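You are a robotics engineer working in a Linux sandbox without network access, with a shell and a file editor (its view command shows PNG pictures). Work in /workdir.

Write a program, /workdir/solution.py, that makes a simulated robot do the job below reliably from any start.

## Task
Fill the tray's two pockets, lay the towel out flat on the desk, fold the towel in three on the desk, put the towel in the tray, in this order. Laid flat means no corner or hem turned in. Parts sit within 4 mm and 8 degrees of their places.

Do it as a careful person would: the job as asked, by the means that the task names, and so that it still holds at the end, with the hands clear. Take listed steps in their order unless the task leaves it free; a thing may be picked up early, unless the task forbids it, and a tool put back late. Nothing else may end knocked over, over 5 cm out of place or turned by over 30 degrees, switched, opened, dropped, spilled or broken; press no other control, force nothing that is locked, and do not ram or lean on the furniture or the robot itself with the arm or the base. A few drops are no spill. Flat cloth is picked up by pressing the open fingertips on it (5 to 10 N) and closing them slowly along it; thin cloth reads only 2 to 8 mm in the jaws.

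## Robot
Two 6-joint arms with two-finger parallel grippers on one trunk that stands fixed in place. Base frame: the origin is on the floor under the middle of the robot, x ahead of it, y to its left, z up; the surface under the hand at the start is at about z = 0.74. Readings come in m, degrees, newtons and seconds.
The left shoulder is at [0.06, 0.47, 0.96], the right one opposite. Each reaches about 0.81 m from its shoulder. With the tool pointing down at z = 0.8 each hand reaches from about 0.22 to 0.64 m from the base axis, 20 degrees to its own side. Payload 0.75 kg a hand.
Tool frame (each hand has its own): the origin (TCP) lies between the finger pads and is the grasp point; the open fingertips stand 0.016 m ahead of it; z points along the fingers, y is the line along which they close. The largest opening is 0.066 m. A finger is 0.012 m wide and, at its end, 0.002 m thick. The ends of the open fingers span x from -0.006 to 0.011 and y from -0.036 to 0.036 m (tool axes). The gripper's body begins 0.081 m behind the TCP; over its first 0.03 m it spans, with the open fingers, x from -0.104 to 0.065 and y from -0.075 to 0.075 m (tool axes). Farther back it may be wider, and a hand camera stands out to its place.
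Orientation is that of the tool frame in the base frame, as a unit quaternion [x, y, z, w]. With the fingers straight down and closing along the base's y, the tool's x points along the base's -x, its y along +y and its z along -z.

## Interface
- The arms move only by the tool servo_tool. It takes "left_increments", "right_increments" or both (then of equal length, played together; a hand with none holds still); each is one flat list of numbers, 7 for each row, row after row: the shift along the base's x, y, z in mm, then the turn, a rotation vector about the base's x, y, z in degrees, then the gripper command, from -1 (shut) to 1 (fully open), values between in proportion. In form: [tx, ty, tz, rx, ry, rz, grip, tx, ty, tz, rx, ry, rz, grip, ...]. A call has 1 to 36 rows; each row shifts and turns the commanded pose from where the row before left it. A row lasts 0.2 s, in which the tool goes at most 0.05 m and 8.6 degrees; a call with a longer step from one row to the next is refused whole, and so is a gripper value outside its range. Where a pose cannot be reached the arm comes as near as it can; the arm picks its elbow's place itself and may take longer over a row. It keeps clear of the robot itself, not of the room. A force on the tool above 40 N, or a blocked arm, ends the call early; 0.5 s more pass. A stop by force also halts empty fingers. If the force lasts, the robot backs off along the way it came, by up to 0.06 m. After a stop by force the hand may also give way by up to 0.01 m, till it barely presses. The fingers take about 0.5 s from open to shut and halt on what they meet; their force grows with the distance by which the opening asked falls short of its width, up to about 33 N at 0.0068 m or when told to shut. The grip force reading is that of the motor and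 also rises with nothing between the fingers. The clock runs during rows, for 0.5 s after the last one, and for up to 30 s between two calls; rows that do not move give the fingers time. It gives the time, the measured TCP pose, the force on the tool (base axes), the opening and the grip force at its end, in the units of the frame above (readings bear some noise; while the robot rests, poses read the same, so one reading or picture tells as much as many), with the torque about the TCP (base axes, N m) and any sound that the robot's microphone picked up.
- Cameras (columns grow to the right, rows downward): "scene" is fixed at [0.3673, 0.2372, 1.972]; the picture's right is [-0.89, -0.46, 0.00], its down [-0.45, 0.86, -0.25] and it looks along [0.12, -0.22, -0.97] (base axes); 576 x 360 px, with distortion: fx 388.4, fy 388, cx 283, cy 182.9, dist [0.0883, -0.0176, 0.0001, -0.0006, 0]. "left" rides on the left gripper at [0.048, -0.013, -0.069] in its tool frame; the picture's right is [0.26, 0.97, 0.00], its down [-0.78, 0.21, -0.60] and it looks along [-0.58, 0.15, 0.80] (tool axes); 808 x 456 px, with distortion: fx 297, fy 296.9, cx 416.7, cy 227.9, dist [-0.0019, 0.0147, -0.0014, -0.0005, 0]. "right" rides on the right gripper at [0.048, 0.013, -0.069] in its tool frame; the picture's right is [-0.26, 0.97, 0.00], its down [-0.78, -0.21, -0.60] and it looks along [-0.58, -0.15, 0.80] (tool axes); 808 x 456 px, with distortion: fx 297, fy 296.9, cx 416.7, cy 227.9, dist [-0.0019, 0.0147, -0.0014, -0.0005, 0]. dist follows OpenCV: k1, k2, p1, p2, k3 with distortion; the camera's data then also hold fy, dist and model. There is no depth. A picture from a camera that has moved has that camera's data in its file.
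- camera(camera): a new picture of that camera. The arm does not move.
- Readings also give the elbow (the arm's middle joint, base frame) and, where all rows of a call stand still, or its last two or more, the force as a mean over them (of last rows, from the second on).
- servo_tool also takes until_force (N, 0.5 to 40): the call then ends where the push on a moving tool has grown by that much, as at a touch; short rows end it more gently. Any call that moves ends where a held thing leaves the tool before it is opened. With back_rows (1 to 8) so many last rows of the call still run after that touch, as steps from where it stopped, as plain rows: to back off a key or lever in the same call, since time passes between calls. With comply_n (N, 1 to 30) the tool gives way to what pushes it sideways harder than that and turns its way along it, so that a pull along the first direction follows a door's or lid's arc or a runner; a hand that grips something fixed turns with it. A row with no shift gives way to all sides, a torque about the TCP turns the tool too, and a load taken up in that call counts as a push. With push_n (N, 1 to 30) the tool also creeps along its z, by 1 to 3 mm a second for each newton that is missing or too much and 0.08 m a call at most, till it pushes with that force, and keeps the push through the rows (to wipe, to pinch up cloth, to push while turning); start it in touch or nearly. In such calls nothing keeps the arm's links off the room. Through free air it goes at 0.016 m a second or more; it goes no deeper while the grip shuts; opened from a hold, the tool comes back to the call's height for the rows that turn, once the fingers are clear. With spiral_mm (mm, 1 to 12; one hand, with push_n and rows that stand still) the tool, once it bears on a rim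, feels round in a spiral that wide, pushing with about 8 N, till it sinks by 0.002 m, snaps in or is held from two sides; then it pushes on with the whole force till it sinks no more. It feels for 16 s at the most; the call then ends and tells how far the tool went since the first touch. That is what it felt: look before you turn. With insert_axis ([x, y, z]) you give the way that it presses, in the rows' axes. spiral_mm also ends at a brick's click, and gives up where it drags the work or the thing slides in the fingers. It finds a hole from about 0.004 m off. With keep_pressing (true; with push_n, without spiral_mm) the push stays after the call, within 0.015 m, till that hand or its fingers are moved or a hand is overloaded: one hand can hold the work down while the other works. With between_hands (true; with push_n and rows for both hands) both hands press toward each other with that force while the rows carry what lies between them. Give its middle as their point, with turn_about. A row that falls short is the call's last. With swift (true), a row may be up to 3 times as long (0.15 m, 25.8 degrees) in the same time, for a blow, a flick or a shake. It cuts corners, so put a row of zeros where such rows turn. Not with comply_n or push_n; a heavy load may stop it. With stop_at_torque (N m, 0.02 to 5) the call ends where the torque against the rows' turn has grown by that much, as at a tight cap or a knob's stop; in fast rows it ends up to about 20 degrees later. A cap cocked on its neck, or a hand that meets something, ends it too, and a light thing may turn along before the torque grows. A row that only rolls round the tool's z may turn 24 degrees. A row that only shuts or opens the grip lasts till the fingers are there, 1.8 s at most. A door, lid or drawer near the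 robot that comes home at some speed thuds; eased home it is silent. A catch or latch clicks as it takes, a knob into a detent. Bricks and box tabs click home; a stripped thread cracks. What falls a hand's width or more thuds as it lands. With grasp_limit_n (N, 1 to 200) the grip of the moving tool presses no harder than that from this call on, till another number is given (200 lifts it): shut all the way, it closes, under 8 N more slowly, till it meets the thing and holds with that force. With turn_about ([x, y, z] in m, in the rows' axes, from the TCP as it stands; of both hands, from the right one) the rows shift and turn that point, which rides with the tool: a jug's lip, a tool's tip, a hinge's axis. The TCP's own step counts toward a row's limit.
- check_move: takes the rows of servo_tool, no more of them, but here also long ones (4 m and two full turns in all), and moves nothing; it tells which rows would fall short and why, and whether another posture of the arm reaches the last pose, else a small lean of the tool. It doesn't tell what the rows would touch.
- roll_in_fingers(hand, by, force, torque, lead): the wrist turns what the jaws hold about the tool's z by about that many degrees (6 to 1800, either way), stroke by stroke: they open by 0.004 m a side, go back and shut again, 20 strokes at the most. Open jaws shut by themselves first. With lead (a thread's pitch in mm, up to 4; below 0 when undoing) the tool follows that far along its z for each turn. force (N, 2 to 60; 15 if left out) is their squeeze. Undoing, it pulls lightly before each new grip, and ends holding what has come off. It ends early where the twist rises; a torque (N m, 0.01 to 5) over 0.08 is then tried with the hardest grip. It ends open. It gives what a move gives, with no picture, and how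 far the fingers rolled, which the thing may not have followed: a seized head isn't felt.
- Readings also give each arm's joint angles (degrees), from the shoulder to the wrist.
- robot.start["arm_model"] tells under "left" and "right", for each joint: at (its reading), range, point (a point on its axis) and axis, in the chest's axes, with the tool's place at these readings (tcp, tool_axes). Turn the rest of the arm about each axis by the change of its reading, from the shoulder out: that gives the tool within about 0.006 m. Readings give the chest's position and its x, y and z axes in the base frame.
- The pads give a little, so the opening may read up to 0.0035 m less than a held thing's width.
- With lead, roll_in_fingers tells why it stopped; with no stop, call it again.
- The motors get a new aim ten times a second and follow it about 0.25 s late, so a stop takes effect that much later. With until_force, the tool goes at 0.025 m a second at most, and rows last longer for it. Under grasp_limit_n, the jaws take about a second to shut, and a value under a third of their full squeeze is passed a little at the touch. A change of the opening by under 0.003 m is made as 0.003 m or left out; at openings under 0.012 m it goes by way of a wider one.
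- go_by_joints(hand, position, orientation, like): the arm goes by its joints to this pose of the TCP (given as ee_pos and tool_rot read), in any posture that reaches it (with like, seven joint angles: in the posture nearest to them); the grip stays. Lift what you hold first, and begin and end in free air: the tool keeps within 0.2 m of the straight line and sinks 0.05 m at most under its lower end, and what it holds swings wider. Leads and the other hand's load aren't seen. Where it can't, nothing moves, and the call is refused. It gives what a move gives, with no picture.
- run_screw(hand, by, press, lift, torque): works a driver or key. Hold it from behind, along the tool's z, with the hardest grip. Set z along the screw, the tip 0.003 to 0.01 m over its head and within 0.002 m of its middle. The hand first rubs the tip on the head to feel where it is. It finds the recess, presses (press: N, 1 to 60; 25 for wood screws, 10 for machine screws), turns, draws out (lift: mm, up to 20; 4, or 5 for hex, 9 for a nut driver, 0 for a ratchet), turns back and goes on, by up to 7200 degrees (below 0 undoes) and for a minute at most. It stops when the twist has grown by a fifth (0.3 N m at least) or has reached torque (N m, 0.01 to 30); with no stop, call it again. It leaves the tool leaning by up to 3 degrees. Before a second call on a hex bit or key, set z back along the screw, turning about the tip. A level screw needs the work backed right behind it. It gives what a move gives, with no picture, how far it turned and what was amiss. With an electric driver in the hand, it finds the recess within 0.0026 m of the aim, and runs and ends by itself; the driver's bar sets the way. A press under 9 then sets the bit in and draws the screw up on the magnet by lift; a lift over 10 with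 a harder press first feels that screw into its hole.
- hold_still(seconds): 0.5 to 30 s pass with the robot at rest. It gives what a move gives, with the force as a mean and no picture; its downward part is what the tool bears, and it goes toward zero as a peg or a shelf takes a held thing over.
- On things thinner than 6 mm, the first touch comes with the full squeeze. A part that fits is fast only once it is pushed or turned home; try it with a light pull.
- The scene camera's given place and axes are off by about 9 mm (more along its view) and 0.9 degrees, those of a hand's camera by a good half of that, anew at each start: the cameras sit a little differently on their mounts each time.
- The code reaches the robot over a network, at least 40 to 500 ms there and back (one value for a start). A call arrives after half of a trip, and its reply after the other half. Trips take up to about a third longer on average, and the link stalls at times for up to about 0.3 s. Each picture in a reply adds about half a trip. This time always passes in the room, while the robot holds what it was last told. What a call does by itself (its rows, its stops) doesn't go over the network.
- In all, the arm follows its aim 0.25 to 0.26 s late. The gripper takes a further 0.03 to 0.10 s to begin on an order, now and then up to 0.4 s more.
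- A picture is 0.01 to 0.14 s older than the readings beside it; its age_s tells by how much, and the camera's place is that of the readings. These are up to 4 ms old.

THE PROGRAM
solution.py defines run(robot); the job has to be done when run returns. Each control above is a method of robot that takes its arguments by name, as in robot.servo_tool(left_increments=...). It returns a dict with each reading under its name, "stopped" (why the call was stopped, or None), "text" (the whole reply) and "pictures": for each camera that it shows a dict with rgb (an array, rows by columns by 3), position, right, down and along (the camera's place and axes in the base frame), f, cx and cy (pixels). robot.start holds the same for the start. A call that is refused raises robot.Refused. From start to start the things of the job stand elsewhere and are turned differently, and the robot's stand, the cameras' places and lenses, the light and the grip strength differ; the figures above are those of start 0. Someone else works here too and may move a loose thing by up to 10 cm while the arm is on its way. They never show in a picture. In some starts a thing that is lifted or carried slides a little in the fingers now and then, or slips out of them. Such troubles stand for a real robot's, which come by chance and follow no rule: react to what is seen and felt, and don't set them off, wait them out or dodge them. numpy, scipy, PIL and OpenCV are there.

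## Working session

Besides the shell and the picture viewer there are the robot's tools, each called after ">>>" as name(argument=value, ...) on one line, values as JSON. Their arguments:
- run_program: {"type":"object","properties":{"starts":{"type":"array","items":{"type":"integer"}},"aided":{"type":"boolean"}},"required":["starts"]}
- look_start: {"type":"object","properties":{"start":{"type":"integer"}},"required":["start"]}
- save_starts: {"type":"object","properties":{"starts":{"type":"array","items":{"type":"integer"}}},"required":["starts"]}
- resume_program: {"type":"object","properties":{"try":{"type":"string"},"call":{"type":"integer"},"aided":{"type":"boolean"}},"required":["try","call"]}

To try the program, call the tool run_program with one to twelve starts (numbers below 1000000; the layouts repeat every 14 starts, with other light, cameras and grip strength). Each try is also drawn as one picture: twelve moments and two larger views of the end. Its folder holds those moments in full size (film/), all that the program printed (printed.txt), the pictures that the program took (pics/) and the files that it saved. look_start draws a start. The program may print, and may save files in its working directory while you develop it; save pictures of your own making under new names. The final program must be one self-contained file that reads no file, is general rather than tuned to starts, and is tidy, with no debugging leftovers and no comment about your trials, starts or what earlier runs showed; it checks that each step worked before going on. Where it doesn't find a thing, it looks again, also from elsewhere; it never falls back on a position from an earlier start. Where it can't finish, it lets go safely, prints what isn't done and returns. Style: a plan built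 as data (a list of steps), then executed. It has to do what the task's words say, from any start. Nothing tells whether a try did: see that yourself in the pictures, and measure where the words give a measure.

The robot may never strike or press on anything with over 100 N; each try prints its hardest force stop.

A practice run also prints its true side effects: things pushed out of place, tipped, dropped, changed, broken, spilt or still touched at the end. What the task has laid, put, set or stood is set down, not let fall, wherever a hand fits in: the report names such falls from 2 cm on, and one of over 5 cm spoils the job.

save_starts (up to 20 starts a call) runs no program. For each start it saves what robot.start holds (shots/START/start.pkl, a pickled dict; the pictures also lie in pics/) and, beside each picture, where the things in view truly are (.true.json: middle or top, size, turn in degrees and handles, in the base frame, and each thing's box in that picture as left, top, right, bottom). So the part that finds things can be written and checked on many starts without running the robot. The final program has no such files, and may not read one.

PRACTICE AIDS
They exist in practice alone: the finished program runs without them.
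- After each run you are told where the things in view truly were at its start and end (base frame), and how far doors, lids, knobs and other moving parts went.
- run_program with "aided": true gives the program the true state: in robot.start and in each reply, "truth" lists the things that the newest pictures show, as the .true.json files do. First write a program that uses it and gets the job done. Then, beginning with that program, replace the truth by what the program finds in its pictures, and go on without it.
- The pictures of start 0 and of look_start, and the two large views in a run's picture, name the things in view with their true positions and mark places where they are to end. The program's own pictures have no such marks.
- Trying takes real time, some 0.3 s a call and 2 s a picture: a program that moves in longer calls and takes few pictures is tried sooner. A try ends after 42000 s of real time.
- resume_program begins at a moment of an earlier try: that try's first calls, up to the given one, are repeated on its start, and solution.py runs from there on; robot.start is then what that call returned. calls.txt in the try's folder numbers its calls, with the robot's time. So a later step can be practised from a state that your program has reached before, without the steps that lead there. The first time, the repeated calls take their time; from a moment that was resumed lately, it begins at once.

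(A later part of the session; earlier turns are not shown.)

```bash
cd /workdir; cat dev/src/b_model.py
```

```text
# ---------------------------------------------------------------- the tray and the fingers

# In the tray's own frame x runs from the pocket block toward the towel's bay.
TRAY_HALF = vec(0.2, 0.1)
TRAY_WALL = 0.006
RIM_Z, BLOCK_Z, POCKET_EDGE_Z, TRAY_FLOOR_Z = 0.774, 0.7665, 0.7647, 0.745
BLOCK_END = -0.128
ROUND_POCKET, ROUND_POCKET_RADIUS = vec(-0.161, 0.048), 0.022
SLOT, SLOT_HALF = vec(-0.161, -0.038), vec(0.0152, 0.036)

# A finger's outline in the tool frame, from its outer root over its tip to its inner root,
# with y counted outward from the pad.
FINGER = np.array([[16.8, 16.2, -20.0], [9.6, 0.25, 15.5], [-0.2, -0.1, 14.7], [-12.4, 3.2, -20.0]]) / 1000

ON_DESK, ON_TRAY, ON_TOOL = range(3)


def edge(frame, start, end, light, count):
    """Samples of an edge: rows of (frame, point, point a little along, point a little to the light side)."""
    start, end = vec(*start), vec(*end)
    points = start + np.linspace(0.04, 0.96, count)[:, None] * (end - start)
    return np.c_[np.full(count, frame), points, points + 1e-4 * unit(end - start), points + 1e-4 * vec(*light)]


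def box_side(frame, centre, half, axis, sign, z, light, count):
    out = np.eye(2)[axis] * sign
    middle, along = centre + out * half, np.eye(2)[1 - axis] * half
    return edge(frame, (*(middle - along), z), (*(middle + along), z), (*(out * light), 0), count)


def tray_edges(eye):
    """The tray's edges between light and dark wood, as seen from a point of its own frame."""
    edges = []
    block = vec((BLOCK_END - TRAY_HALF[0] + TRAY_WALL) / 2, 0)
    block_half = vec(BLOCK_END - block[0], TRAY_HALF[1] - TRAY_WALL)
    close = norm(eye - vec(*block, BLOCK_Z)) < 0.5
    for axis in (0, 1):
        for sign in (-1, 1):
            outside = sign * eye[axis] > TRAY_HALF[axis]
            edges.append(box_side(ON_TRAY, 0, TRAY_HALF, axis, sign, DESK_Z if outside else RIM_Z, 1, 20 + 14 * axis))
            outside = sign * (eye[axis] - block[axis]) > block_half[axis]
            if (axis, sign) == (0, 1):
                edges.append(box_side(ON_TRAY, block, block_half, axis, sign, BLOCK_Z, -1, 20))
            elif close:
                edges.append(box_side(ON_TRAY, block, block_half, axis, sign, RIM_Z if outside else BLOCK_Z,
                                      -1, 20 - 13 * axis))
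            if close:
                edges.append(box_side(ON_TRAY, SLOT, SLOT_HALF, axis, sign, POCKET_EDGE_Z, 1, 10 - 5 * axis))
    for angle in range(0, 360 * int(close), 18):
        point = ROUND_POCKET + ROUND_POCKET_RADIUS * toward(angle)
        edges.append(edge(ON_TRAY, (*point, POCKET_EDGE_Z), (*(point + 1e-4 * toward(angle + 90)), POCKET_EDGE_Z),
                          (*toward(angle), 0), 1))
    return np.concatenate(edges)


def finger_outlines(width):
    return [(FINGER + vec(0, width / 2, 0)) * vec(1, sign, 1) for sign in (-1, 1)]


def finger_edges(width):
    edges = []
    for sign, (root, outer, inner, heel) in zip((-1, 1), finger_outlines(width)):
        edges += [edge(ON_TOOL, outer, root, (1, 0, 0), 12), edge(ON_TOOL, outer, inner, (0, 0, 1), 5),
                  edge(ON_TOOL, inner, heel, (-1, -sign, 0), 12)]
    return np.concatenate(edges)


# ---------------------------------------------------------------- calibration

DESK_COLOUR = vec(200, 155, 85)


def wood_lightness(rgb):
    return np.log(np.maximum(rgb[..., 0] + rgb[..., 1] - 1.5 * rgb[..., 2], 0) + 15)


@dataclass
class View:
    """A picture, white-balanced, with the calibrated camera and tool pose that belong to it."""
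    name: str
    rgb: np.ndarray
    raw: Camera
    joints: np.ndarray
    width: float
    camera: Camera = None
    tool: tuple = None
    hidden: np.ndarray = None


class Model:
    """Estimates the errors of arms and cameras and the places of desk and tray from edges in pictures.

    An arm has six joint offsets, a shift, and a turn and a shift of its camera's mount. The
    last six numbers of the state are the small errors of one picture alone.
    """
    ARM = [0.6, 0.3, 0.3, 2.5, 2.5, 2.5] + [0.008] * 3 + [0.6] * 3 + [0.005] * 3
    SPREADS = {'left': ARM, 'right': ARM, 'scene': [0.7] * 3 + [0.007] * 3, 'desk': [0.015, 0.015, 0.002, 0.002],
               'tray': [0.01, 0.01, 2.0], 'picture': [0.12] * 3 + [0.0004] * 3}

    def __init__(self, start):
        ends = np.cumsum([len(s) for s in self.SPREADS.values()])
        self.part = {name: np.arange(end - len(s), end) for (name, s), end in zip(self.SPREADS.items(), ends)}
        self.scale = np.concatenate(list(self.SPREADS.values()))
        self.state = np.zeros(len(self.scale))
        self.cov = np.diag(self.scale ** 2)
        self.gain = {}
        self.random = np.random.default_rng(0)
        self.mount = {}
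        for hand in HANDS:
            camera, axes = Camera.of(start['pictures'][hand]), quaternion_axes(start[hand + '_tool_rot'])
            self.mount[hand] = (axes.T @ (camera.place - start[hand + '_ee_pos']), axes.T @ camera.axes)

    @property
    def desk(self):
        """The near right and the far left corner of the desk's top."""
        middle, half = self.state[self.part['desk']].reshape(2, 2)
        return np.array([middle - half, middle + half])

    @property
    def tray(self):
        """The x, y and yaw of the tray's middle."""
        return self.state[self.part['tray']]

    def from_tray(self, xy):
        return self.tray[:2] + np.asarray(xy) @ turn(0, 0, self.tray[2])[:2, :2].T

    def to_tray(self, xy):
        return (np.asarray(xy)[..., :2] - self.tray[:2]) @ turn(0, 0, self.tray[2])[:2, :2]

    def on_desk(self, xy, margin=0.0):
        xy = np.asarray(xy)[..., :2]
        return np.all((xy > self.desk[0] + margin) & (xy < self.desk[1] - margin), axis=-1)

    def over_tray(self, xy, margin=0.0):
        return np.all(np.abs(self.to_tray(xy)) < TRAY_HALF + margin, axis=-1)

    def assume(self, name, values):
        """Takes a fresh rough estimate of one part and forgets what was known of it."""
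        index = self.part[name]
        self.state[index] = values
        self.cov[index, :] = self.cov[:, index] = 0
        self.cov[index, index] = self.scale[index] ** 2

    def tool(self, hand, joints, state=None):
        """Where the tool truly is when the joints read so."""
        errors = (self.state if state is None else state)[self.part[hand]]
        point, axes = forward(hand, joints + errors[:6])
        return point + errors[6:9], axes

    def joints(self, hand, pose):
        """What the joints read when the tool truly has this pose."""
        errors = self.state[self.part[hand]]
        return inverse(hand, pose[:3] - errors[6:9], axes_of(pose)) - errors[:6]

    def view(self, name, picture, joints=None, width=0.0):
        rgb = picture['rgb'].astype(np.float32)
        view = View(name, rgb, Camera.of(picture), joints, width)
        self.locate(view, self.state)
        if name not in self.gain:
            colours, seen = from_above(view, Grid((0.3, -0.45), (0.7, 0.45), 0.01), DESK_Z)
            colours = colours[seen]
            warm = colours[colours[:, 0] > np.median(colours[:, 0])]
            self.gain[name] = (DESK_COLOUR / np.median(warm, axis=0)).astype(np.float32)
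        rgb *= self.gain[name]
        return view

    def poses(self, view, state):
        if view.name not in HANDS:
            errors = state[self.part['scene']]
            return view.raw.at(view.raw.place + errors[3:], view.raw.axes @ turn(*errors[:3])), None
        errors, own = state[self.part[view.name]], state[self.part['picture']]
        point, axes = self.tool(view.name, view.joints, state)
        point, axes = point + own[3:], axes @ turn(*own[:3])
        place, mount = self.mount[view.name]
        return view.raw.at(point + axes @ (place + errors[12:]), axes @ mount @ turn(*errors[9:12])), (point, axes)

    def locate(self, view, state):
        view.camera, view.tool = self.poses(view, state)
        view.hidden = np.zeros(view.rgb.shape[:2], np.uint8)
        if view.tool is not None:
            for outline in finger_outlines(view.width):
                root, outer, inner, heel = view.camera.project(view.tool[0] + outline @ view.tool[1].T)
                shape = [outer + 2000 * unit(root - outer), outer, inner, inner + 2000 * unit(heel - inner)]
                cv2.fillPoly(view.hidden, [np.round(shape).astype(np.int32)], 1)
            view.hidden = cv2.dilate(view.hidden, np.ones((7, 7), np.uint8))

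    def pixels(self, view, edges, state, columns=slice(1, 4)):
        camera, tool = self.poses(view, state)
        points = edges[:, columns].copy()
        desk, tray = state[self.part['desk']], state[self.part['tray']]
        on = edges[:, 0] == ON_DESK
        points[on, :2] = desk[:2] + (2 * points[on, :2] - 1) * desk[2:]
        on = edges[:, 0] == ON_TRAY
        points[on] = points[on] @ turn(0, 0, tray[2]).T + vec(*tray[:2], 0)
        if tool is not None:
            on = edges[:, 0] == ON_TOOL
            points[on] = points[on] @ tool[1].T + tool[0]
        return camera.project(points)

    def room_edges(self, eye):
        """The edges of the tray and those of the desk that neither tray nor platform hides."""
        edges = [tray_edges(vec(*self.to_tray(eye), eye[2]))]
        low, span = self.desk[0], self.desk[1] - self.desk[0]
        for axis in (0, 1):
            for sign in (-1, 1):
                bound = self.desk[int(sign > 0), axis]
                if sign * (eye[axis] - bound) < 0 and (axis == 1 or bound > PLATFORM_END + 0.02):
                    side = box_side(ON_DESK, 0.5, 0.5, axis, sign, DESK_Z, -1, 56 - 20 * axis)
                    points = np.c_[low + side[:, 1:3] * span, side[:, 3]]
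                    sight = points + (eye - points) * (RIM_Z - DESK_Z) / (eye[2] - DESK_Z)
                    edges.append(side[~self.over_tray(sight, 0.006)])
        return np.concatenate(edges)

    def fit_fingers(self, view):
        return self.fit(view, finger_edges(view.width), view.rgb[..., 0] + 15, lambda: 0 * view.hidden)

    def fit_room(self, view, covered=0):
        return self.fit(view, self.room_edges(view.camera.place), np.exp(wood_lightness(view.rgb)),
                        lambda: view.hidden | covered)

    def fit(self, view, edges, image, blocked):
        """Matches known edges in a picture and refines the whole state; False if they do not fit."""
        edges = edges[view.camera.shows(self.pixels(view, edges, self.state), 4)]
        if len(edges) < 20:
            return False
        image = cv2.GaussianBlur(image, (0, 0), 0.7)
        free = np.concatenate([self.part[name] for name in (view.name, 'desk', 'tray', 'picture')])
        state, information = self.state.copy(), np.linalg.inv(self.cov)
        for radius in (None, 6.0, 3.0, 2.0) if view.name in HANDS else (3.0, 2.0, 2.0):
            pixels = self.pixels(view, edges, state)
            normal = unit(self.pixels(view, edges, state, slice(4, 7)) - pixels)[:, ::-1] * vec(-1, 1)
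            normal *= np.sign(np.sum((self.pixels(view, edges, state, slice(7, 10)) - pixels) * normal, 1))[:, None]
            slope = np.zeros((len(edges), len(state)))
            for k in free:
                step = np.eye(len(state))[k] * self.scale[k] * 1e-3
                slope[:, k] = np.sum((self.pixels(view, edges, state + step) - pixels) * normal, 1) / step[k]
            offsets = np.arange(-(radius or 70) - 2, (radius or 70) + 2.1, 0.5)
            contrast = step_response(image, pixels, normal, offsets, blocked())
            if radius is None:
                state += self.search(contrast, offsets, slope)
            else:
                found, shifts = strongest(contrast[:, 4:-4], offsets[4:-4])
                change = np.zeros(len(state))
                for _ in range(5):
                    misses = shifts - slope @ change
                    weights = 0.7 * found / (1 + (misses / (0.35 * radius)) ** 2)
                    updated = information + slope.T @ (slope * weights[:, None])
                    change = np.linalg.solve(updated, slope.T @ (weights * shifts) - information @ (state - self.state))
                state += change
            self.locate(view, state)
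        usable = view.camera.shows(pixels) & (sample(blocked(), pixels[None])[0] == 0)
        matches = np.sum(usable & found & (np.abs(misses) < 1))
        if matches < max(15, 0.55 * usable.sum()):
            self.locate(view, self.state)
            return False
        self.state, self.cov = state, np.linalg.inv(updated)
        self.assume('picture', 0.0)
        return True

    def search(self, contrast, offsets, slope):
        """The change of state, within what is still uncertain, that brings most samples onto edges."""
        root = np.linalg.cholesky(self.cov)
        directions = np.linalg.svd(slope @ root, full_matrices=False)[2][:12]
        effect = slope @ root @ directions.T
        mean, cov, rows = np.zeros(len(directions)), np.eye(len(directions)), np.arange(len(slope))
        for blur in (8, 8, 6, 5, 4, 3, 2, 1.5):
            merit = np.clip(ndimage.gaussian_filter1d(contrast, 2 * blur, axis=1) * 5 * blur, 0, 0.4)
            draws = mean + self.random.standard_normal((1200, len(mean))) @ np.linalg.cholesky(cov).T
            columns = np.clip(np.round(2 * (draws @ effect.T - offsets[0])).astype(int), 0, len(offsets) - 1)
            best = draws[np.argsort(0.15 * np.sum(draws ** 2, 1) - merit[rows, columns].sum(1))[:60]]
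            mean, cov = best.mean(0), 1.5 * np.cov(best.T) + 1e-6 * np.eye(len(mean))
        return root @ directions.T @ mean


def step_response(image, pixels, normal, offsets, blocked=None):
    """How fast an image brightens along each normal, as a share of its lighter side per half pixel."""
    line = pixels[:, None] + offsets[:, None] * normal[:, None]
    along = (normal[:, ::-1] * vec(-1, 1))[:, None]
    profile = np.mean([sample(image, line + k * along, np.nan) for k in (-2, 0, 2)], 0)
    level = ndimage.maximum_filter1d(np.nan_to_num(profile, nan=1.0), 25, axis=1)
    response = np.nan_to_num(np.gradient(profile, axis=1)) / level
    if blocked is not None:
        response[sample(blocked, line) > 0] = 0
    return response


def strongest(response, offsets, least=0.015):
    """For each row, whether it has a clear peak, and the peak's offset."""
    rows, peak = np.arange(len(response)), response.argmax(1)
    inner = np.clip(peak, 1, len(offsets) - 2)
    before, top, after = (response[rows, inner + k] for k in (-1, 0, 1))
    fraction = np.clip(0.5 * (before - after) / np.minimum(before - 2 * top + after, -1e-9), -0.5, 0.5)
    return (peak == inner) & (top > least) & (before > 0) & (after > 0), offsets[inner] + fraction * (offsets[1] - offsets[0])


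ROOM = Grid((0.1, -0.66), (0.96, 0.66), 0.004)


def from_above(view, grid, z):
    """A picture laid onto a level, and where it truly shows that level."""
    pixels = view.camera.project(grid.points(z))
    return sample(view.rgb, pixels), view.camera.shows(pixels) & (sample(view.hidden, pixels) == 0)


def largest_patch(mask):
    labels, count = ndimage.label(mask)
    return labels == 1 + np.argmax(np.bincount(labels.ravel(), minlength=2)[1:]) if count else mask


def rough_tray(view):
    """The x, y and yaw at which the tray's pattern of dark and light wood fits best, or None."""
    rgb, seen = from_above(view, ROOM, BLOCK_Z)
    light = seen * np.clip((wood_lightness(rgb) - wood_lightness(DESK_COLOUR) + 0.3) / 0.25, -1, 1)
    patch = Grid((-0.26, -0.26), (0.261, 0.261), ROOM.cell)
    best = (0.0, None)
    for yaw in range(-180, 180, 3):
        own = patch.xy @ turn(0, 0, yaw)[:2, :2]
        whole, inside, around = (np.all(np.abs(own) < TRAY_HALF + k, -1) for k in (0, -TRAY_WALL, 0.025))
        pockets = (norm(own - ROUND_POCKET) < ROUND_POCKET_RADIUS) | np.all(np.abs(own - SLOT) < SLOT_HALF, -1)
        block = inside & (own[..., 0] < BLOCK_END)
        areas = ((whole & ~block, -0.35), (pockets, -0.15), (block & ~pockets, 0.2), (around & ~whole, 0.3))
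        pattern = sum(weight * area / area.sum() for area, weight in areas)
        score = cv2.filter2D(light.astype(np.float32), -1, pattern, borderType=cv2.BORDER_CONSTANT)
        if score.max() > best[0]:
            best = (score.max(), vec(*ROOM.xy.reshape(-1, 2)[score.argmax()], yaw))
    return best[1] if best[0] > 0.5 else None


def rough_desk(view, ignored):
    """The middle and half size of the desk, placed so that the light wood ends most clearly along its sides."""
    rgb, seen = from_above(view, ROOM, DESK_Z)
    usable = ndimage.binary_erosion(seen, iterations=4) & ~ignored
    middles = []
    for axis, values in enumerate((ROOM.xs, ROOM.ys)):
        rise = ndimage.gaussian_filter(wood_lightness(rgb), 1.5, order=(1 - axis, axis))
        band = usable & (np.abs(ROOM.xy[..., 1 - axis] - (0.0, 0.5)[axis]) < (0.4, 0.22)[axis])
        profile = np.sum(np.clip(rise, -0.06, 0.06) * band, 1 - axis) / (band.sum(1 - axis) + 10)
        first, last = (np.interp(values + sign * DESK_HALF[axis], values, profile, 0, 0) for sign in (-1, 1))
        middles.append(values[np.argmax((axis == 1) * first - last)])
    return vec(*middles, *DESK_HALF)
```

```bash
cd /workdir; cat dev/src/c_parts_sight.py dev/src/e_parts.py
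```

```text
# ---------------------------------------------------------------- seeing the parts

def ramp(values, zero, one):
    return np.clip((values - zero) / (one - zero), -1, 1)


def channels(view, blur=0.8):
    return np.moveaxis(cv2.GaussianBlur(view.rgb, (0, 0), blur), -1, 0)


def towel_evidence(view):
    """From -1 to 1 for each pixel: how surely it shows the teal towel. The robot's dark grey tells nothing."""
    red, green, blue = channels(view, 0.5)
    teal = (green + blue - 1.7 * red) / (red + green + blue + 40)
    return np.clip((teal - 0.04) / 0.12, 0, 1) + np.clip((teal + 0.04) / 0.12, -1, 0) * (red > 50)


def soap_evidence(view, model):
    red, green, blue = channels(view)
    return [ramp((green - blue) / (red + green + blue + 30), 0.235, 0.285)]


def jar_evidence(view, model):
    """The evidence for the jar's body and that for its lid, whose copper is told from the desk's wood alone."""
    red, green, blue = channels(view, 1.0)
    total = red + green + blue + 20
    grey = np.minimum(ramp(blue / total, 0.218, 0.235), ramp(red, 45, 60))
    copper = np.minimum(ramp((2 * green - red - 1.36 * blue) / total, -0.047, -0.059), ramp(red, 45, 60))
    rows, columns = np.mgrid[:red.shape[0]:4, :red.shape[1]:4]
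    floor, rim, platform = (view.camera.ground(np.c_[columns.ravel(), rows.ravel()] + 1.5, z)
                            for z in (DESK_Z, RIM_Z, PLATFORM_Z))
    tray = model.over_tray(floor, 0.004) | model.over_tray(rim, 0.004)
    desk = model.on_desk(floor) & (platform[:, 0] > PLATFORM_END + 0.005) & ~tray
    tray, desk = (cv2.resize(mask.reshape(rows.shape).astype(np.float32), red.shape[::-1]) > 0.5 for mask in (tray, desk))
    either = np.maximum(grey, copper)
    body = np.select([desk, tray], [np.maximum(grey, 0.8 * copper), grey], np.minimum(either, 0))
    lid = np.select([desk, tray], [either, np.maximum(grey, 0) * ramp(red, 215, 235)], np.minimum(either, 0))
    towel, soap = cv2.dilate(towel_evidence(view), np.ones((5, 5))) > 0.5, soap_evidence(view, model)[0] > 0
    return [np.select([towel, soap], [-1, -0.2], layer) for layer in (body, lid)]


def rings(*profile):
    return np.array([(*(radius * toward(angle)), z) for radius, z in profile for angle in range(0, 360, 12)])


def rounded_box(half, radius):
    ball = unit(np.mgrid[:3, :3, :3].reshape(3, -1).T[1:])
    signs = 2 * np.mgrid[:2, :2, :2].reshape(3, -1).T - 1
    return (signs[:, None] * (half - radius + radius * ball)).reshape(-1, 3)


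@dataclass(eq=False)
class Part:
    """A convex part whose own z is up when it stands as it should.

    Its layers are the points of the whole and of a cap on it; evidence gives a picture for each.
    """
    name: str
    half: np.ndarray
    layers: list
    is_round: bool
    pocket: np.ndarray
    evidence: callable

    def stances(self):
        """The ways in which it can rest on a level."""
        return [np.eye(3), turn(0, 90, 0)] + ([] if self.is_round else [turn(90, 0, 0)])


JAR_LID = rings((0.021, 0.0215), (0.021, 0.0325), (0.02, 0.0335))
JAR = Part('jar', vec(0.021, 0.021, 0.0335), [np.r_[rings((0.018, -0.0335), (0.0205, -0.031)), JAR_LID], JAR_LID],
           True, ROUND_POCKET, jar_evidence)
SOAP = Part('soap', vec(0.035, 0.014, 0.025), [rounded_box(vec(0.035, 0.014, 0.025), 0.003)],
            False, SLOT, soap_evidence)


@dataclass
class Placing:
    """Where a part is, and what share of its outline's area the picture bears out."""
    point: np.ndarray
    axes: np.ndarray
    support: float = 0.0

    @property
    def tilt(self):
        return np.degrees(np.arccos(min(abs(self.axes[2, 2]), 1)))

    def corners(self, part, layer=0):
        return self.point + part.layers[layer] @ self.axes.T


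class Sighting:
    """Fits a part's outline to what one picture shows of it."""

    def __init__(self, part, view, model):
        self.part, self.view, self.model = part, view, model
        self.layers = [(layer * (1 - view.hidden)).astype(np.float32) for layer in part.evidence(view, model)]
        self.row_sums = [np.cumsum(gain, 1, dtype=float) - gain / 2 for gain in np.diff(self.layers, axis=0, prepend=0)]

    def outline(self, placing, layer=0):
        corners = placing.corners(self.part, layer)
        if norm(self.model.to_tray(placing.point) - self.part.pocket) < 0.012:
            corners[:, 2] = np.maximum(corners[:, 2], POCKET_EDGE_Z - 0.002)
        return cv2.convexHull(self.view.camera.project(corners).clip(-2000, 3000).astype(np.float32))[:, 0]

    def mask(self, placing, margin=0, layer=0):
        outline = np.round(self.outline(placing, layer)).astype(np.int32)
        mask = cv2.fillConvexPoly(np.zeros_like(self.view.hidden), outline, 1)
        return cv2.dilate(mask, cv2.getStructuringElement(cv2.MORPH_ELLIPSE, (2 * margin + 1,) * 2))

    def score(self, placing):
        """The sum of the evidence inside the outlines, taken along their borders."""
        total = 0.0
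        for layer, sums in enumerate(self.row_sums):
            loop = self.outline(placing, layer)
            loop = np.r_[loop, loop[:1]]
            length = np.r_[0, np.cumsum(norm(np.diff(loop, axis=0)))]
            x, y = (np.interp(np.linspace(0, length[-1], 241), length, values) for values in loop.T)
            x = np.clip(x, 0, sums.shape[1] - 1)
            total += ndimage.map_coordinates(sums, [(y[1:] + y[:-1]) / 2, (x[1:] + x[:-1]) / 2], order=1) @ np.diff(y)
        return total

    def refine(self, placing, shifts, turns):
        """The best placing near a given one; shifts and turns are the freedoms, each as long as it is unsure."""
        freedoms = np.array([(*s, 0, 0, 0) for s in shifts] + [(0, 0, 0, *t) for t in turns])
        area = max(cv2.contourArea(self.outline(placing)), 1.0)

        def moved(amounts):
            change = amounts @ freedoms
            return Placing(placing.point + change[:3], turn(*change[3:]) @ placing.axes)

        amounts = np.zeros(len(freedoms))
        for size in (0.7, 0.15):
            simplex = amounts + size * np.r_[np.zeros((1, len(amounts))), np.eye(len(amounts))]
            amounts = optimize.minimize(lambda a: 0.002 * a @ a - self.score(moved(a)) / area, amounts, method='Nelder-Mead',
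                                        options=dict(initial_simplex=simplex, xatol=0.01, fatol=1e-4, maxfev=300)).x
        best = moved(amounts)
        inside, near = self.mask(best) > 0, self.mask(best, int(0.2 * area ** 0.5) + 1) > 0
        evidence = np.where(self.mask(best, 0, -1) > 0, self.layers[-1], self.layers[0])
        borne = np.sum(evidence[inside] > 0.2)
        against = np.sum(evidence[inside] < -0.2) + np.sum(evidence[near & ~inside] > 0.2)
        best.support = borne / max(borne + against, 0.55 * area)
        return best

    def resting(self, level=DESK_Z):
        """The part as it rests on a level anywhere in view, or None."""
        share = np.mean([sample(self.layers[0], self.view.camera.project(ROOM.points(level + z)))
                         for z in (0.012, 0.03)], 0)
        share = ndimage.gaussian_filter(share, 0.009 / ROOM.cell)
        found = []
        for _ in range(2):
            xy = ROOM.xy.reshape(-1, 2)[share.argmax()]
            if share.max() < 0:
                break
            share[norm(ROOM.xy - xy) < 0.05] = -1
            for number, stance in enumerate(self.part.stances()):
                height = np.abs(stance[2]) @ self.part.half
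                turns = [] if self.part.is_round and not number else [(0, 0, 30)]
                for yaw in range(0, 360 if self.part.is_round else 180, 60) if turns else (0,):
                    start = Placing(vec(*xy, level + height), turn(0, 0, yaw) @ stance)
                    placing = self.refine(start, 0.015 * np.eye(3)[:2], turns)
                    found.append((placing.support - 0.06 * bool(number), len(found), placing))
            if max(found)[0] > 0.8:
                break
        return max(found)[2] if found and max(found)[0] > 0.55 else None

    def held(self, expected):
        """The part between the jaws, where it can only have slid along them or pivoted about them."""
        x, y, z = self.view.tool[1].T
        return self.refine(expected, (0.005 * x, 0.0006 * y, 0.005 * z), (0.6 * x, 5 * y) + ((0.6 * z,) * (not self.part.is_round)))

    def seated(self):
        """The part as it sits in or on its pocket."""
        axes = turn(0, 0, self.model.tray[2] + 90)
        expected = Placing(vec(*self.model.from_tray(self.part.pocket), TRAY_FLOOR_Z + self.part.half[2]), axes)
        return self.refine(expected, np.diag([0.002, 0.002, 0.006]), (3 * axes[:, 0], 6 * axes[:, 1]))

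    def in_tray(self):
        """The part in its pocket or, failing that, however it has come to rest in or on the tray; or None."""
        seated = self.seated()
        if seated.support > 0.45:
            return seated
        found = [seated, self.resting(TRAY_FLOOR_Z), self.resting(BLOCK_Z)]
        found = [self.refine(placing, 0.005 * np.eye(3), 12 * np.eye(3)) for placing in found if placing is not None]
        best = max(found, key=lambda placing: placing.support)
        best = seated if seated.support > best.support - 0.1 else best
        return best if best.support > 0.3 else None


# ---------------------------------------------------------------- the parts

GRIP_MIDDLE = vec(0.0035, 0, 0)
CARRY_GAP = 0.012
HANDOVER_SPOTS = np.array([(0.30, 0.0), (0.36, -0.01), (0.30, -0.06), (0.30, 0.04), (0.38, 0.04)])
TIPPING_SPOTS = np.array([(0.40, -0.09), (0.36, -0.06), (0.44, -0.11)])
TIP_FROM, TIP_TO = 42.0, -48.0
SETTING_YAW = {JAR: 55.0, SOAP: 90.0}


def lookouts(model):
    """Pairs of poses from which the hands' cameras see the whole desk and the tray between them."""
    x, y, _ = model.tray
    return [(leaning((0.30, 0.30, 1.05), -10, -15), leaning((0.28, -0.12, 1.0), 30, -5)),
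            (leaning((0.38, 0.42, 0.95), -100), leaning((x - 0.1, y - 0.03, 0.93), 90)),
            (leaning((0.42, 0.15, 0.97), -100), leaning((x - 0.02, y + 0.07, 0.95), -80)),
            (leaning((0.33, 0.18, 0.95), 60), leaning((x - 0.18, y, 0.95), 0))]


def sight(rig, part, view):
    """Where a view shows a part, be it on the desk, in its pocket or elsewhere in the tray; or None."""
    sighting = Sighting(part, view, rig.model)
    placing = sighting.resting()
    if placing is None or rig.model.over_tray(placing.point, 0.03):
        placing = sighting.in_tray() if view.name in HANDS and rig.model.over_tray(view.camera.place, 0.07) else None
    if placing is not None:
        rig.parts[part] = placing
    return placing


def notice_others(rig, part, view):
    """Notes where the other part stands on the desk, so that the hands keep off it."""
    for other in {JAR, SOAP} - {part}:
        if other not in rig.parts or not rig.model.over_tray(rig.parts[other].point):
            placing = Sighting(other, view, rig.model).resting()
            if placing is not None and not rig.model.over_tray(placing.point, 0.03):
                rig.parts[other] = placing


def find(rig, part):
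    """Looks for a part from one pair of lookouts after another, beginning elsewhere each time."""
    rig.parts.pop(part, None)
    rig.searches[part] += 1
    for poses in np.roll(lookouts(rig.model), 1 - rig.searches[part], axis=0):
        rig.travel(dict(zip(HANDS, poses)), OPEN)
        views = [rig.look(name) for name in (*HANDS, 'scene')]
        rig.towel = Outline(rig.model, views)
        if any(sight(rig, part, view) for view in views[:2]):
            notice_others(rig, part, views[0])
            return
    rig.park()
    if not sight(rig, part, rig.look('scene')):
        raise Trouble(f'the {part.name} is not to be seen')


def obstacles(rig, part):
    """Points of everything else that stands on the desk."""
    rim = rig.model.from_tray(TRAY_HALF * np.mgrid[-1:1:21j, -1:1:11j].reshape(2, -1).T)
    others = [placing.corners(other)[::3, :2] for other, placing in rig.parts.items() if other is not part]
    return np.concatenate([rim, rig.towel.rim[::5], *others])


def gaps(points, others):
    return norm(np.asarray(points)[..., None, :2] - others).min(-1)


def lengthwise(part, placing):
    """The heading of the longest of a part's level axes; from a jar that lies, it points from the lid to the foot."""
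    level = np.argsort(np.abs(placing.axes[2]))[:2]
    return heading(-placing.axes[:, level[np.argmax(part.half[level])]])


def grasp_pose(rig, hand, part, placing, lean=None):
    """The pose in which a hand best takes a part, leaning as asked or else as little as it can; or None."""
    bearing, upright = bearing_of(hand, placing.point), placing.tilt < 45
    top = placing.corners(part)[:, 2].max()
    depth = (0.016 if part.is_round else 0.008) if upright else min(0.026, top - DESK_Z - 0.021)
    point = vec(*placing.point[:2], top - depth)
    if upright:
        point[:2] += (point[2] - placing.point[2]) * placing.axes[:2, 2] / placing.axes[2, 2]
    if rig.model.over_tray(point):
        bearing = rig.model.tray[2] + 80
    if part.is_round and placing.tilt < 8:
        yaws = bearing + np.arange(-75, 76, 15)
    else:
        yaws = lengthwise(part, placing) + vec(0, 180)
    near, choices = obstacles(rig, part), []
    for yaw in bearing + wrap(yaws - bearing):
        fingers = point[:2] + np.outer((-0.04, 0.04), across(toward(yaw)))
        cost = abs(yaw - bearing) + 5000 * max(0.02 - gaps(fingers, near).min(), 0)
        choices += [(cost + 30 * abs(angle) + 200 * abs(roll), yaw, angle, roll) for roll in (0, -8, 8, -16, 16)
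                    for angle in (range(-20, 36, 5) if lean is None else (lean,))]
    for _, yaw, angle, roll in sorted(choices):
        pose = leaning(point, yaw, angle, roll)
        pose[:3] -= axes_of(pose) @ GRIP_MIDDLE
        if all(within_reach(hand, moved(pose, z=z), opening(part, placing)) for z in (0, 0.06)):
            return pose
    return None


def opening(part, placing):
    return 0.05 if part is SOAP and abs(placing.axes[2, 1]) < 0.7 else OPEN


def lean_of(pose):
    return np.inf if pose is None else norm(pose[4:])


def hover(rig, hand, part, lean):
    """Brings the open hand over a part, following it if it has been moved; returns the pose to take it in."""
    arm = rig.arms[hand]
    for _ in range(5):
        placing = rig.parts[part]
        pose = grasp_pose(rig, hand, part, placing, lean)
        if pose is None:
            del rig.parts[part]
            raise Trouble(f'the {part.name} is out of the {hand} hand\'s reach')
        above = moved(pose, z=placing.corners(part)[:, 2].max() + 0.036 - pose[2])
        if norm(arm.pose[:3] - above[:3]) < 0.008 and norm(arm.pose[3:] - above[3:]) < 20:
            return pose, above
        rig.travel({hand: above}, OPEN)
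        for aside in (0, 0.05, -0.05):
            if aside:
                back = vec(*(aside * across(toward(pose[3])) - 0.03 * toward(pose[3])), 0.08)
                rig.go({hand: reaching(hand, leaning(above[:3] + back, pose[3]))})
            view = rig.look(hand)
            if sight(rig, part, view):
                notice_others(rig, part, view)
                break
        else:
            del rig.parts[part]
            raise Trouble(f'the {part.name} is no longer where it was')
    raise Trouble(f'the {part.name} does not stay in one place')


def in_tool(arm, placing):
    point, axes = arm.tool
    return Placing(axes.T @ (placing.point - point), axes.T @ placing.axes)


def in_room(tool, grip):
    return Placing(tool[0] + tool[1] @ grip.point, tool[1] @ grip.axes)


def pick(rig, hand, part, lean=None):
    """Takes a part and lifts it a little; returns how it sits in the tool's frame."""
    arm = rig.arms[hand]
    pose, above = hover(rig, hand, part, lean)
    rig.go({hand: [Leg(above, opening(part, rig.parts[part])), Leg(pose, rows=3)]}, step=0.015)
    rig.settle(hand, pose, 0.0015)
    grip = in_tool(arm, rig.parts.pop(part))
    thickness = 2 * part.half[np.argmax(np.abs(grip.axes[1]))]
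    if norm(arm.tool[0] - pose[:3]) > 0.005:
        raise Trouble(f'the fingers do not get down beside the {part.name}')
    rig.go({hand: [Leg(jaw=thickness + 0.004), Leg(jaw=thickness - 0.004), Leg(jaw=0.0), Leg()]}, touching=True)
    if abs(arm.width - thickness + 0.001) > 0.005:
        raise Trouble(f'the fingers did not close on the {part.name}')
    rig.go({hand: Leg(moved(pose, z=CARRY_GAP), rows=3)})
    grip.point[1] = 0
    if not part.is_round:
        across_jaws = grip.axes[:, np.argmax(np.abs(grip.axes[1]))]
        grip.axes = turning(across_jaws * np.sign(across_jaws[1]), vec(0, 1, 0)) @ grip.axes
    return grip


def turning(direction, goal):
    """The least rotation that takes one direction to another."""
    axis = np.cross(direction, goal)
    return turn(*(unit(axis) * np.degrees(np.arctan2(norm(axis), direction @ goal))))


def carry(rig, hand, part, goal):
    """Takes the held part to a pose close above the desk, round what is in the way or else over it."""
    start, near = rig.arms[hand].pose, obstacles(rig, part)
    needed = min(0.052, *(gaps([start, goal], near) - 0.002))
    shares = np.linspace(0, 1, 12)[:, None]
    best = (np.inf, [moved(pose, z=max(0.09 + goal[2] - pose[2], 0)) for pose in (start, goal)])
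    for offset in [np.zeros(2)] + [radius * toward(angle) for radius in (0.05, 0.1, 0.16) for angle in range(0, 360, 20)]:
        middle = moved((start + goal) / 2, *offset)
        legs = norm(np.diff([start[:2], middle[:2], goal[:2]], axis=0))
        way = np.r_[start + shares * (middle - start), middle + shares * (goal - middle)]
        if (legs.sum() < best[0] and gaps(way, near).min() >= max(needed, 0.025) and within_reach(hand, middle, 0.04)
                and rig.model.on_desk(middle, 0.035) and middle[0] > PLATFORM_END + 0.06):
            best = (legs.sum(), [middle])
    rig.go({hand: best[1] + [goal]}, step=0.022)


def let_go(rig, hand, gap):
    arm = rig.arms[hand]
    rig.go({hand: [Leg(jaw=arm.width + 0.001), Leg(jaw=min(arm.width + gap, OPEN))]}, touching=True)
    rig.go({hand: [Leg(moved(arm.pose, z=0.035), rows=4), moved(arm.pose, z=0.07)]}, step=0.02)


def set_down(rig, hand, part, grip, spot, yaw, lean):
    """Carries the held part to a spot of the desk and sets it down there."""
    pose = leaning((0, 0, 0), yaw, lean)
    own = in_room((pose[:3], axes_of(pose)), grip)
    pose[:3] = vec(*(spot - own.point[:2]), DESK_Z - own.corners(part)[:, 2].min())
    carry(rig, hand, part, moved(pose, z=CARRY_GAP))
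    rig.go({hand: Leg(moved(pose, z=-0.002), rows=4)}, touching=True)
    rig.parts[part] = in_room(rig.arms[hand].tool, grip)
    let_go(rig, hand, OPEN)


def free_spot(rig, part, spots):
    room = np.minimum(gaps(spots, obstacles(rig, part)), 0.09) + rig.model.on_desk(spots, 0.04)
    return spots[np.argmax(room)]


def bring(rig, part):
    """Has a part stand upright where the right hand can take it straight from above."""
    for _ in range(7):
        if part not in rig.parts:
            find(rig, part)
        placing = rig.parts[part]
        leans = {hand: lean_of(grasp_pose(rig, hand, part, placing)) for hand in HANDS}
        hand = 'right' if leans['right'] <= leans['left'] else 'left'
        if hand == 'right' and leans[hand] == 0 and placing.tilt < 45:
            return
        rig.park([other for other in HANDS if other != hand])
        if hand == 'right' and leans[hand] == 0:
            stand_up(rig, part)
            continue
        grip = pick(rig, hand, part)
        spot, pose = free_spot(rig, part, HANDOVER_SPOTS), rig.arms[hand].pose
        yaw = bearing_of('right', spot) - 180 * (hand == 'left') if not part.is_round else bearing_of(hand, spot)
        set_down(rig, hand, part, grip, spot, yaw, pose[4:] @ toward(pose[3]))
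    raise Trouble(f'the {part.name} does not come to stand within the right hand\'s reach')


def stand_up(rig, part):
    """Turns a part that lies by a quarter about the jaws, having first laid it where there is room for that."""
    spot = free_spot(rig, part, TIPPING_SPOTS)
    yaw = bearing_of('right', spot) - 80
    placing = rig.parts[part]
    askew = wrap(lengthwise(part, placing) - yaw, 360 if part.is_round else 180)
    if norm(placing.point[:2] - spot) > 0.05 or abs(askew) > 20:
        grip = pick(rig, 'right', part)
        own = lengthwise(part, in_room((np.zeros(3), STRAIGHT_DOWN), grip)) * part.is_round
        set_down(rig, 'right', part, grip, spot, yaw + 180 * (abs(own) > 90), 0)
    else:
        grip = pick(rig, 'right', part, TIP_FROM)
        pose = moved(rig.arms['right'].pose, z=0.025)
        rig.go({'right': [pose, leaning(pose[:3], pose[3], TIP_TO)]}, step=0.02)
        set_down(rig, 'right', part, grip, spot, pose[3], TIP_TO)


def over_pocket(rig, part, grip, foot_z, aside=(0.0, 0.0)):
    """The pose that holds the part upright and in line with its pocket, its foot at a given height."""
    yaw = rig.model.tray[2] + SETTING_YAW[part]
    axes = axes_of(leaning((0, 0, 0), yaw))
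    up = axes @ grip.axes[:, 2]
    axes = turning(up * np.sign(up[2]), vec(0, 0, 1)) @ axes
    if not part.is_round:
        axes = turn(0, 0, wrap(yaw - heading(axes @ grip.axes[:, 0]), 180)) @ axes
    middle = vec(*rig.model.from_tray(part.pocket + aside), foot_z + part.half[2])
    return pose_of('right', middle - axes @ grip.point, axes)


def regard_grip(rig, part, grip):
    """Looks at the held part; returns how it now sits in the hand, and the view."""
    arm, view = rig.arms['right'], rig.look('right')
    placing = Sighting(part, view, rig.model).held(in_room(view.tool, grip))
    return (in_tool(arm, placing) if placing.support > 0.25 else grip), view


def refit_tray(rig, view, *placings):
    """Lets a view tell anew where the tray is, as it slides at a touch."""
    index = rig.model.part['tray']
    rig.model.cov[index, index] += vec(0.002, 0.002, 0.5) ** 2
    return rig.model.fit_room(view, covered(rig, view, *placings))


def is_seated(rig, part, placing):
    if placing is None:
        return False
    miss = vec(*(rig.model.to_tray(placing.point) - part.pocket), placing.point[2] - TRAY_FLOOR_Z - part.half[2])
    return norm(miss[:2]) < 0.003 and miss[2] < 0.004 and placing.tilt < 6


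def insert(rig, part):
    """Takes a part with the right hand and sets it into its pocket."""
    arm, model = rig.arms['right'], rig.model
    rig.park(['left'])
    grip = pick(rig, 'right', part)
    clear_z, beside = RIM_Z + 0.018, 0.058 * toward(SETTING_YAW[part] - 90)
    if model.over_tray(arm.pose):
        rig.go({'right': moved(arm.pose, z=max(clear_z - in_room(arm.tool, grip).corners(part)[:, 2].min(), 0))}, step=0.008)
        grip, _ = regard_grip(rig, part, grip)
    else:
        entry = vec(beside[0], TRAY_HALF[1] + 0.056 - part.pocket[1])
        carry(rig, 'right', part, over_pocket(rig, part, grip, DESK_Z + CARRY_GAP, entry))
        grip, _ = regard_grip(rig, part, grip)
        rig.go({'right': over_pocket(rig, part, grip, clear_z, entry)}, step=0.015)
    rig.go({'right': over_pocket(rig, part, grip, clear_z, beside)}, step=0.02)
    grip, view = regard_grip(rig, part, grip)
    if not refit_tray(rig, view, (part, in_room(view.tool, grip))):
        set_down(rig, 'right', part, grip, free_spot(rig, part, HANDOVER_SPOTS[2:]), 70, 0)
        survey(rig)
        raise Trouble('the tray is not where it was')
    rig.go({'right': over_pocket(rig, part, grip, clear_z - 0.008)}, step=0.015)
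    for nudge in ((0, 0), (0, 0), (0, 0.002), (0, -0.002), (0.002, 0), (-0.002, 0)):
        rig.go({'right': over_pocket(rig, part, grip, BLOCK_Z + 0.005)}, step=0.006)
        grip, _ = regard_grip(rig, part, grip)
        rig.settle('right', over_pocket(rig, part, grip, BLOCK_Z + 0.003, nudge))
        entered = over_pocket(rig, part, grip, POCKET_EDGE_Z - 0.007, nudge)
        rig.bear({'right': entered}, 0.003)
        if arm.tool[0][2] - entered[2] < 0.0035:
            break
    rig.bear({'right': moved(arm.pose, z=TRAY_FLOOR_Z - POCKET_EDGE_Z + 0.005)}, 0.004)
    let_go(rig, 'right', 0.011)
    if not is_seated(rig, part, sight(rig, part, rig.look('right'))):
        raise Trouble(f'the {part.name} does not sit in its pocket')
```

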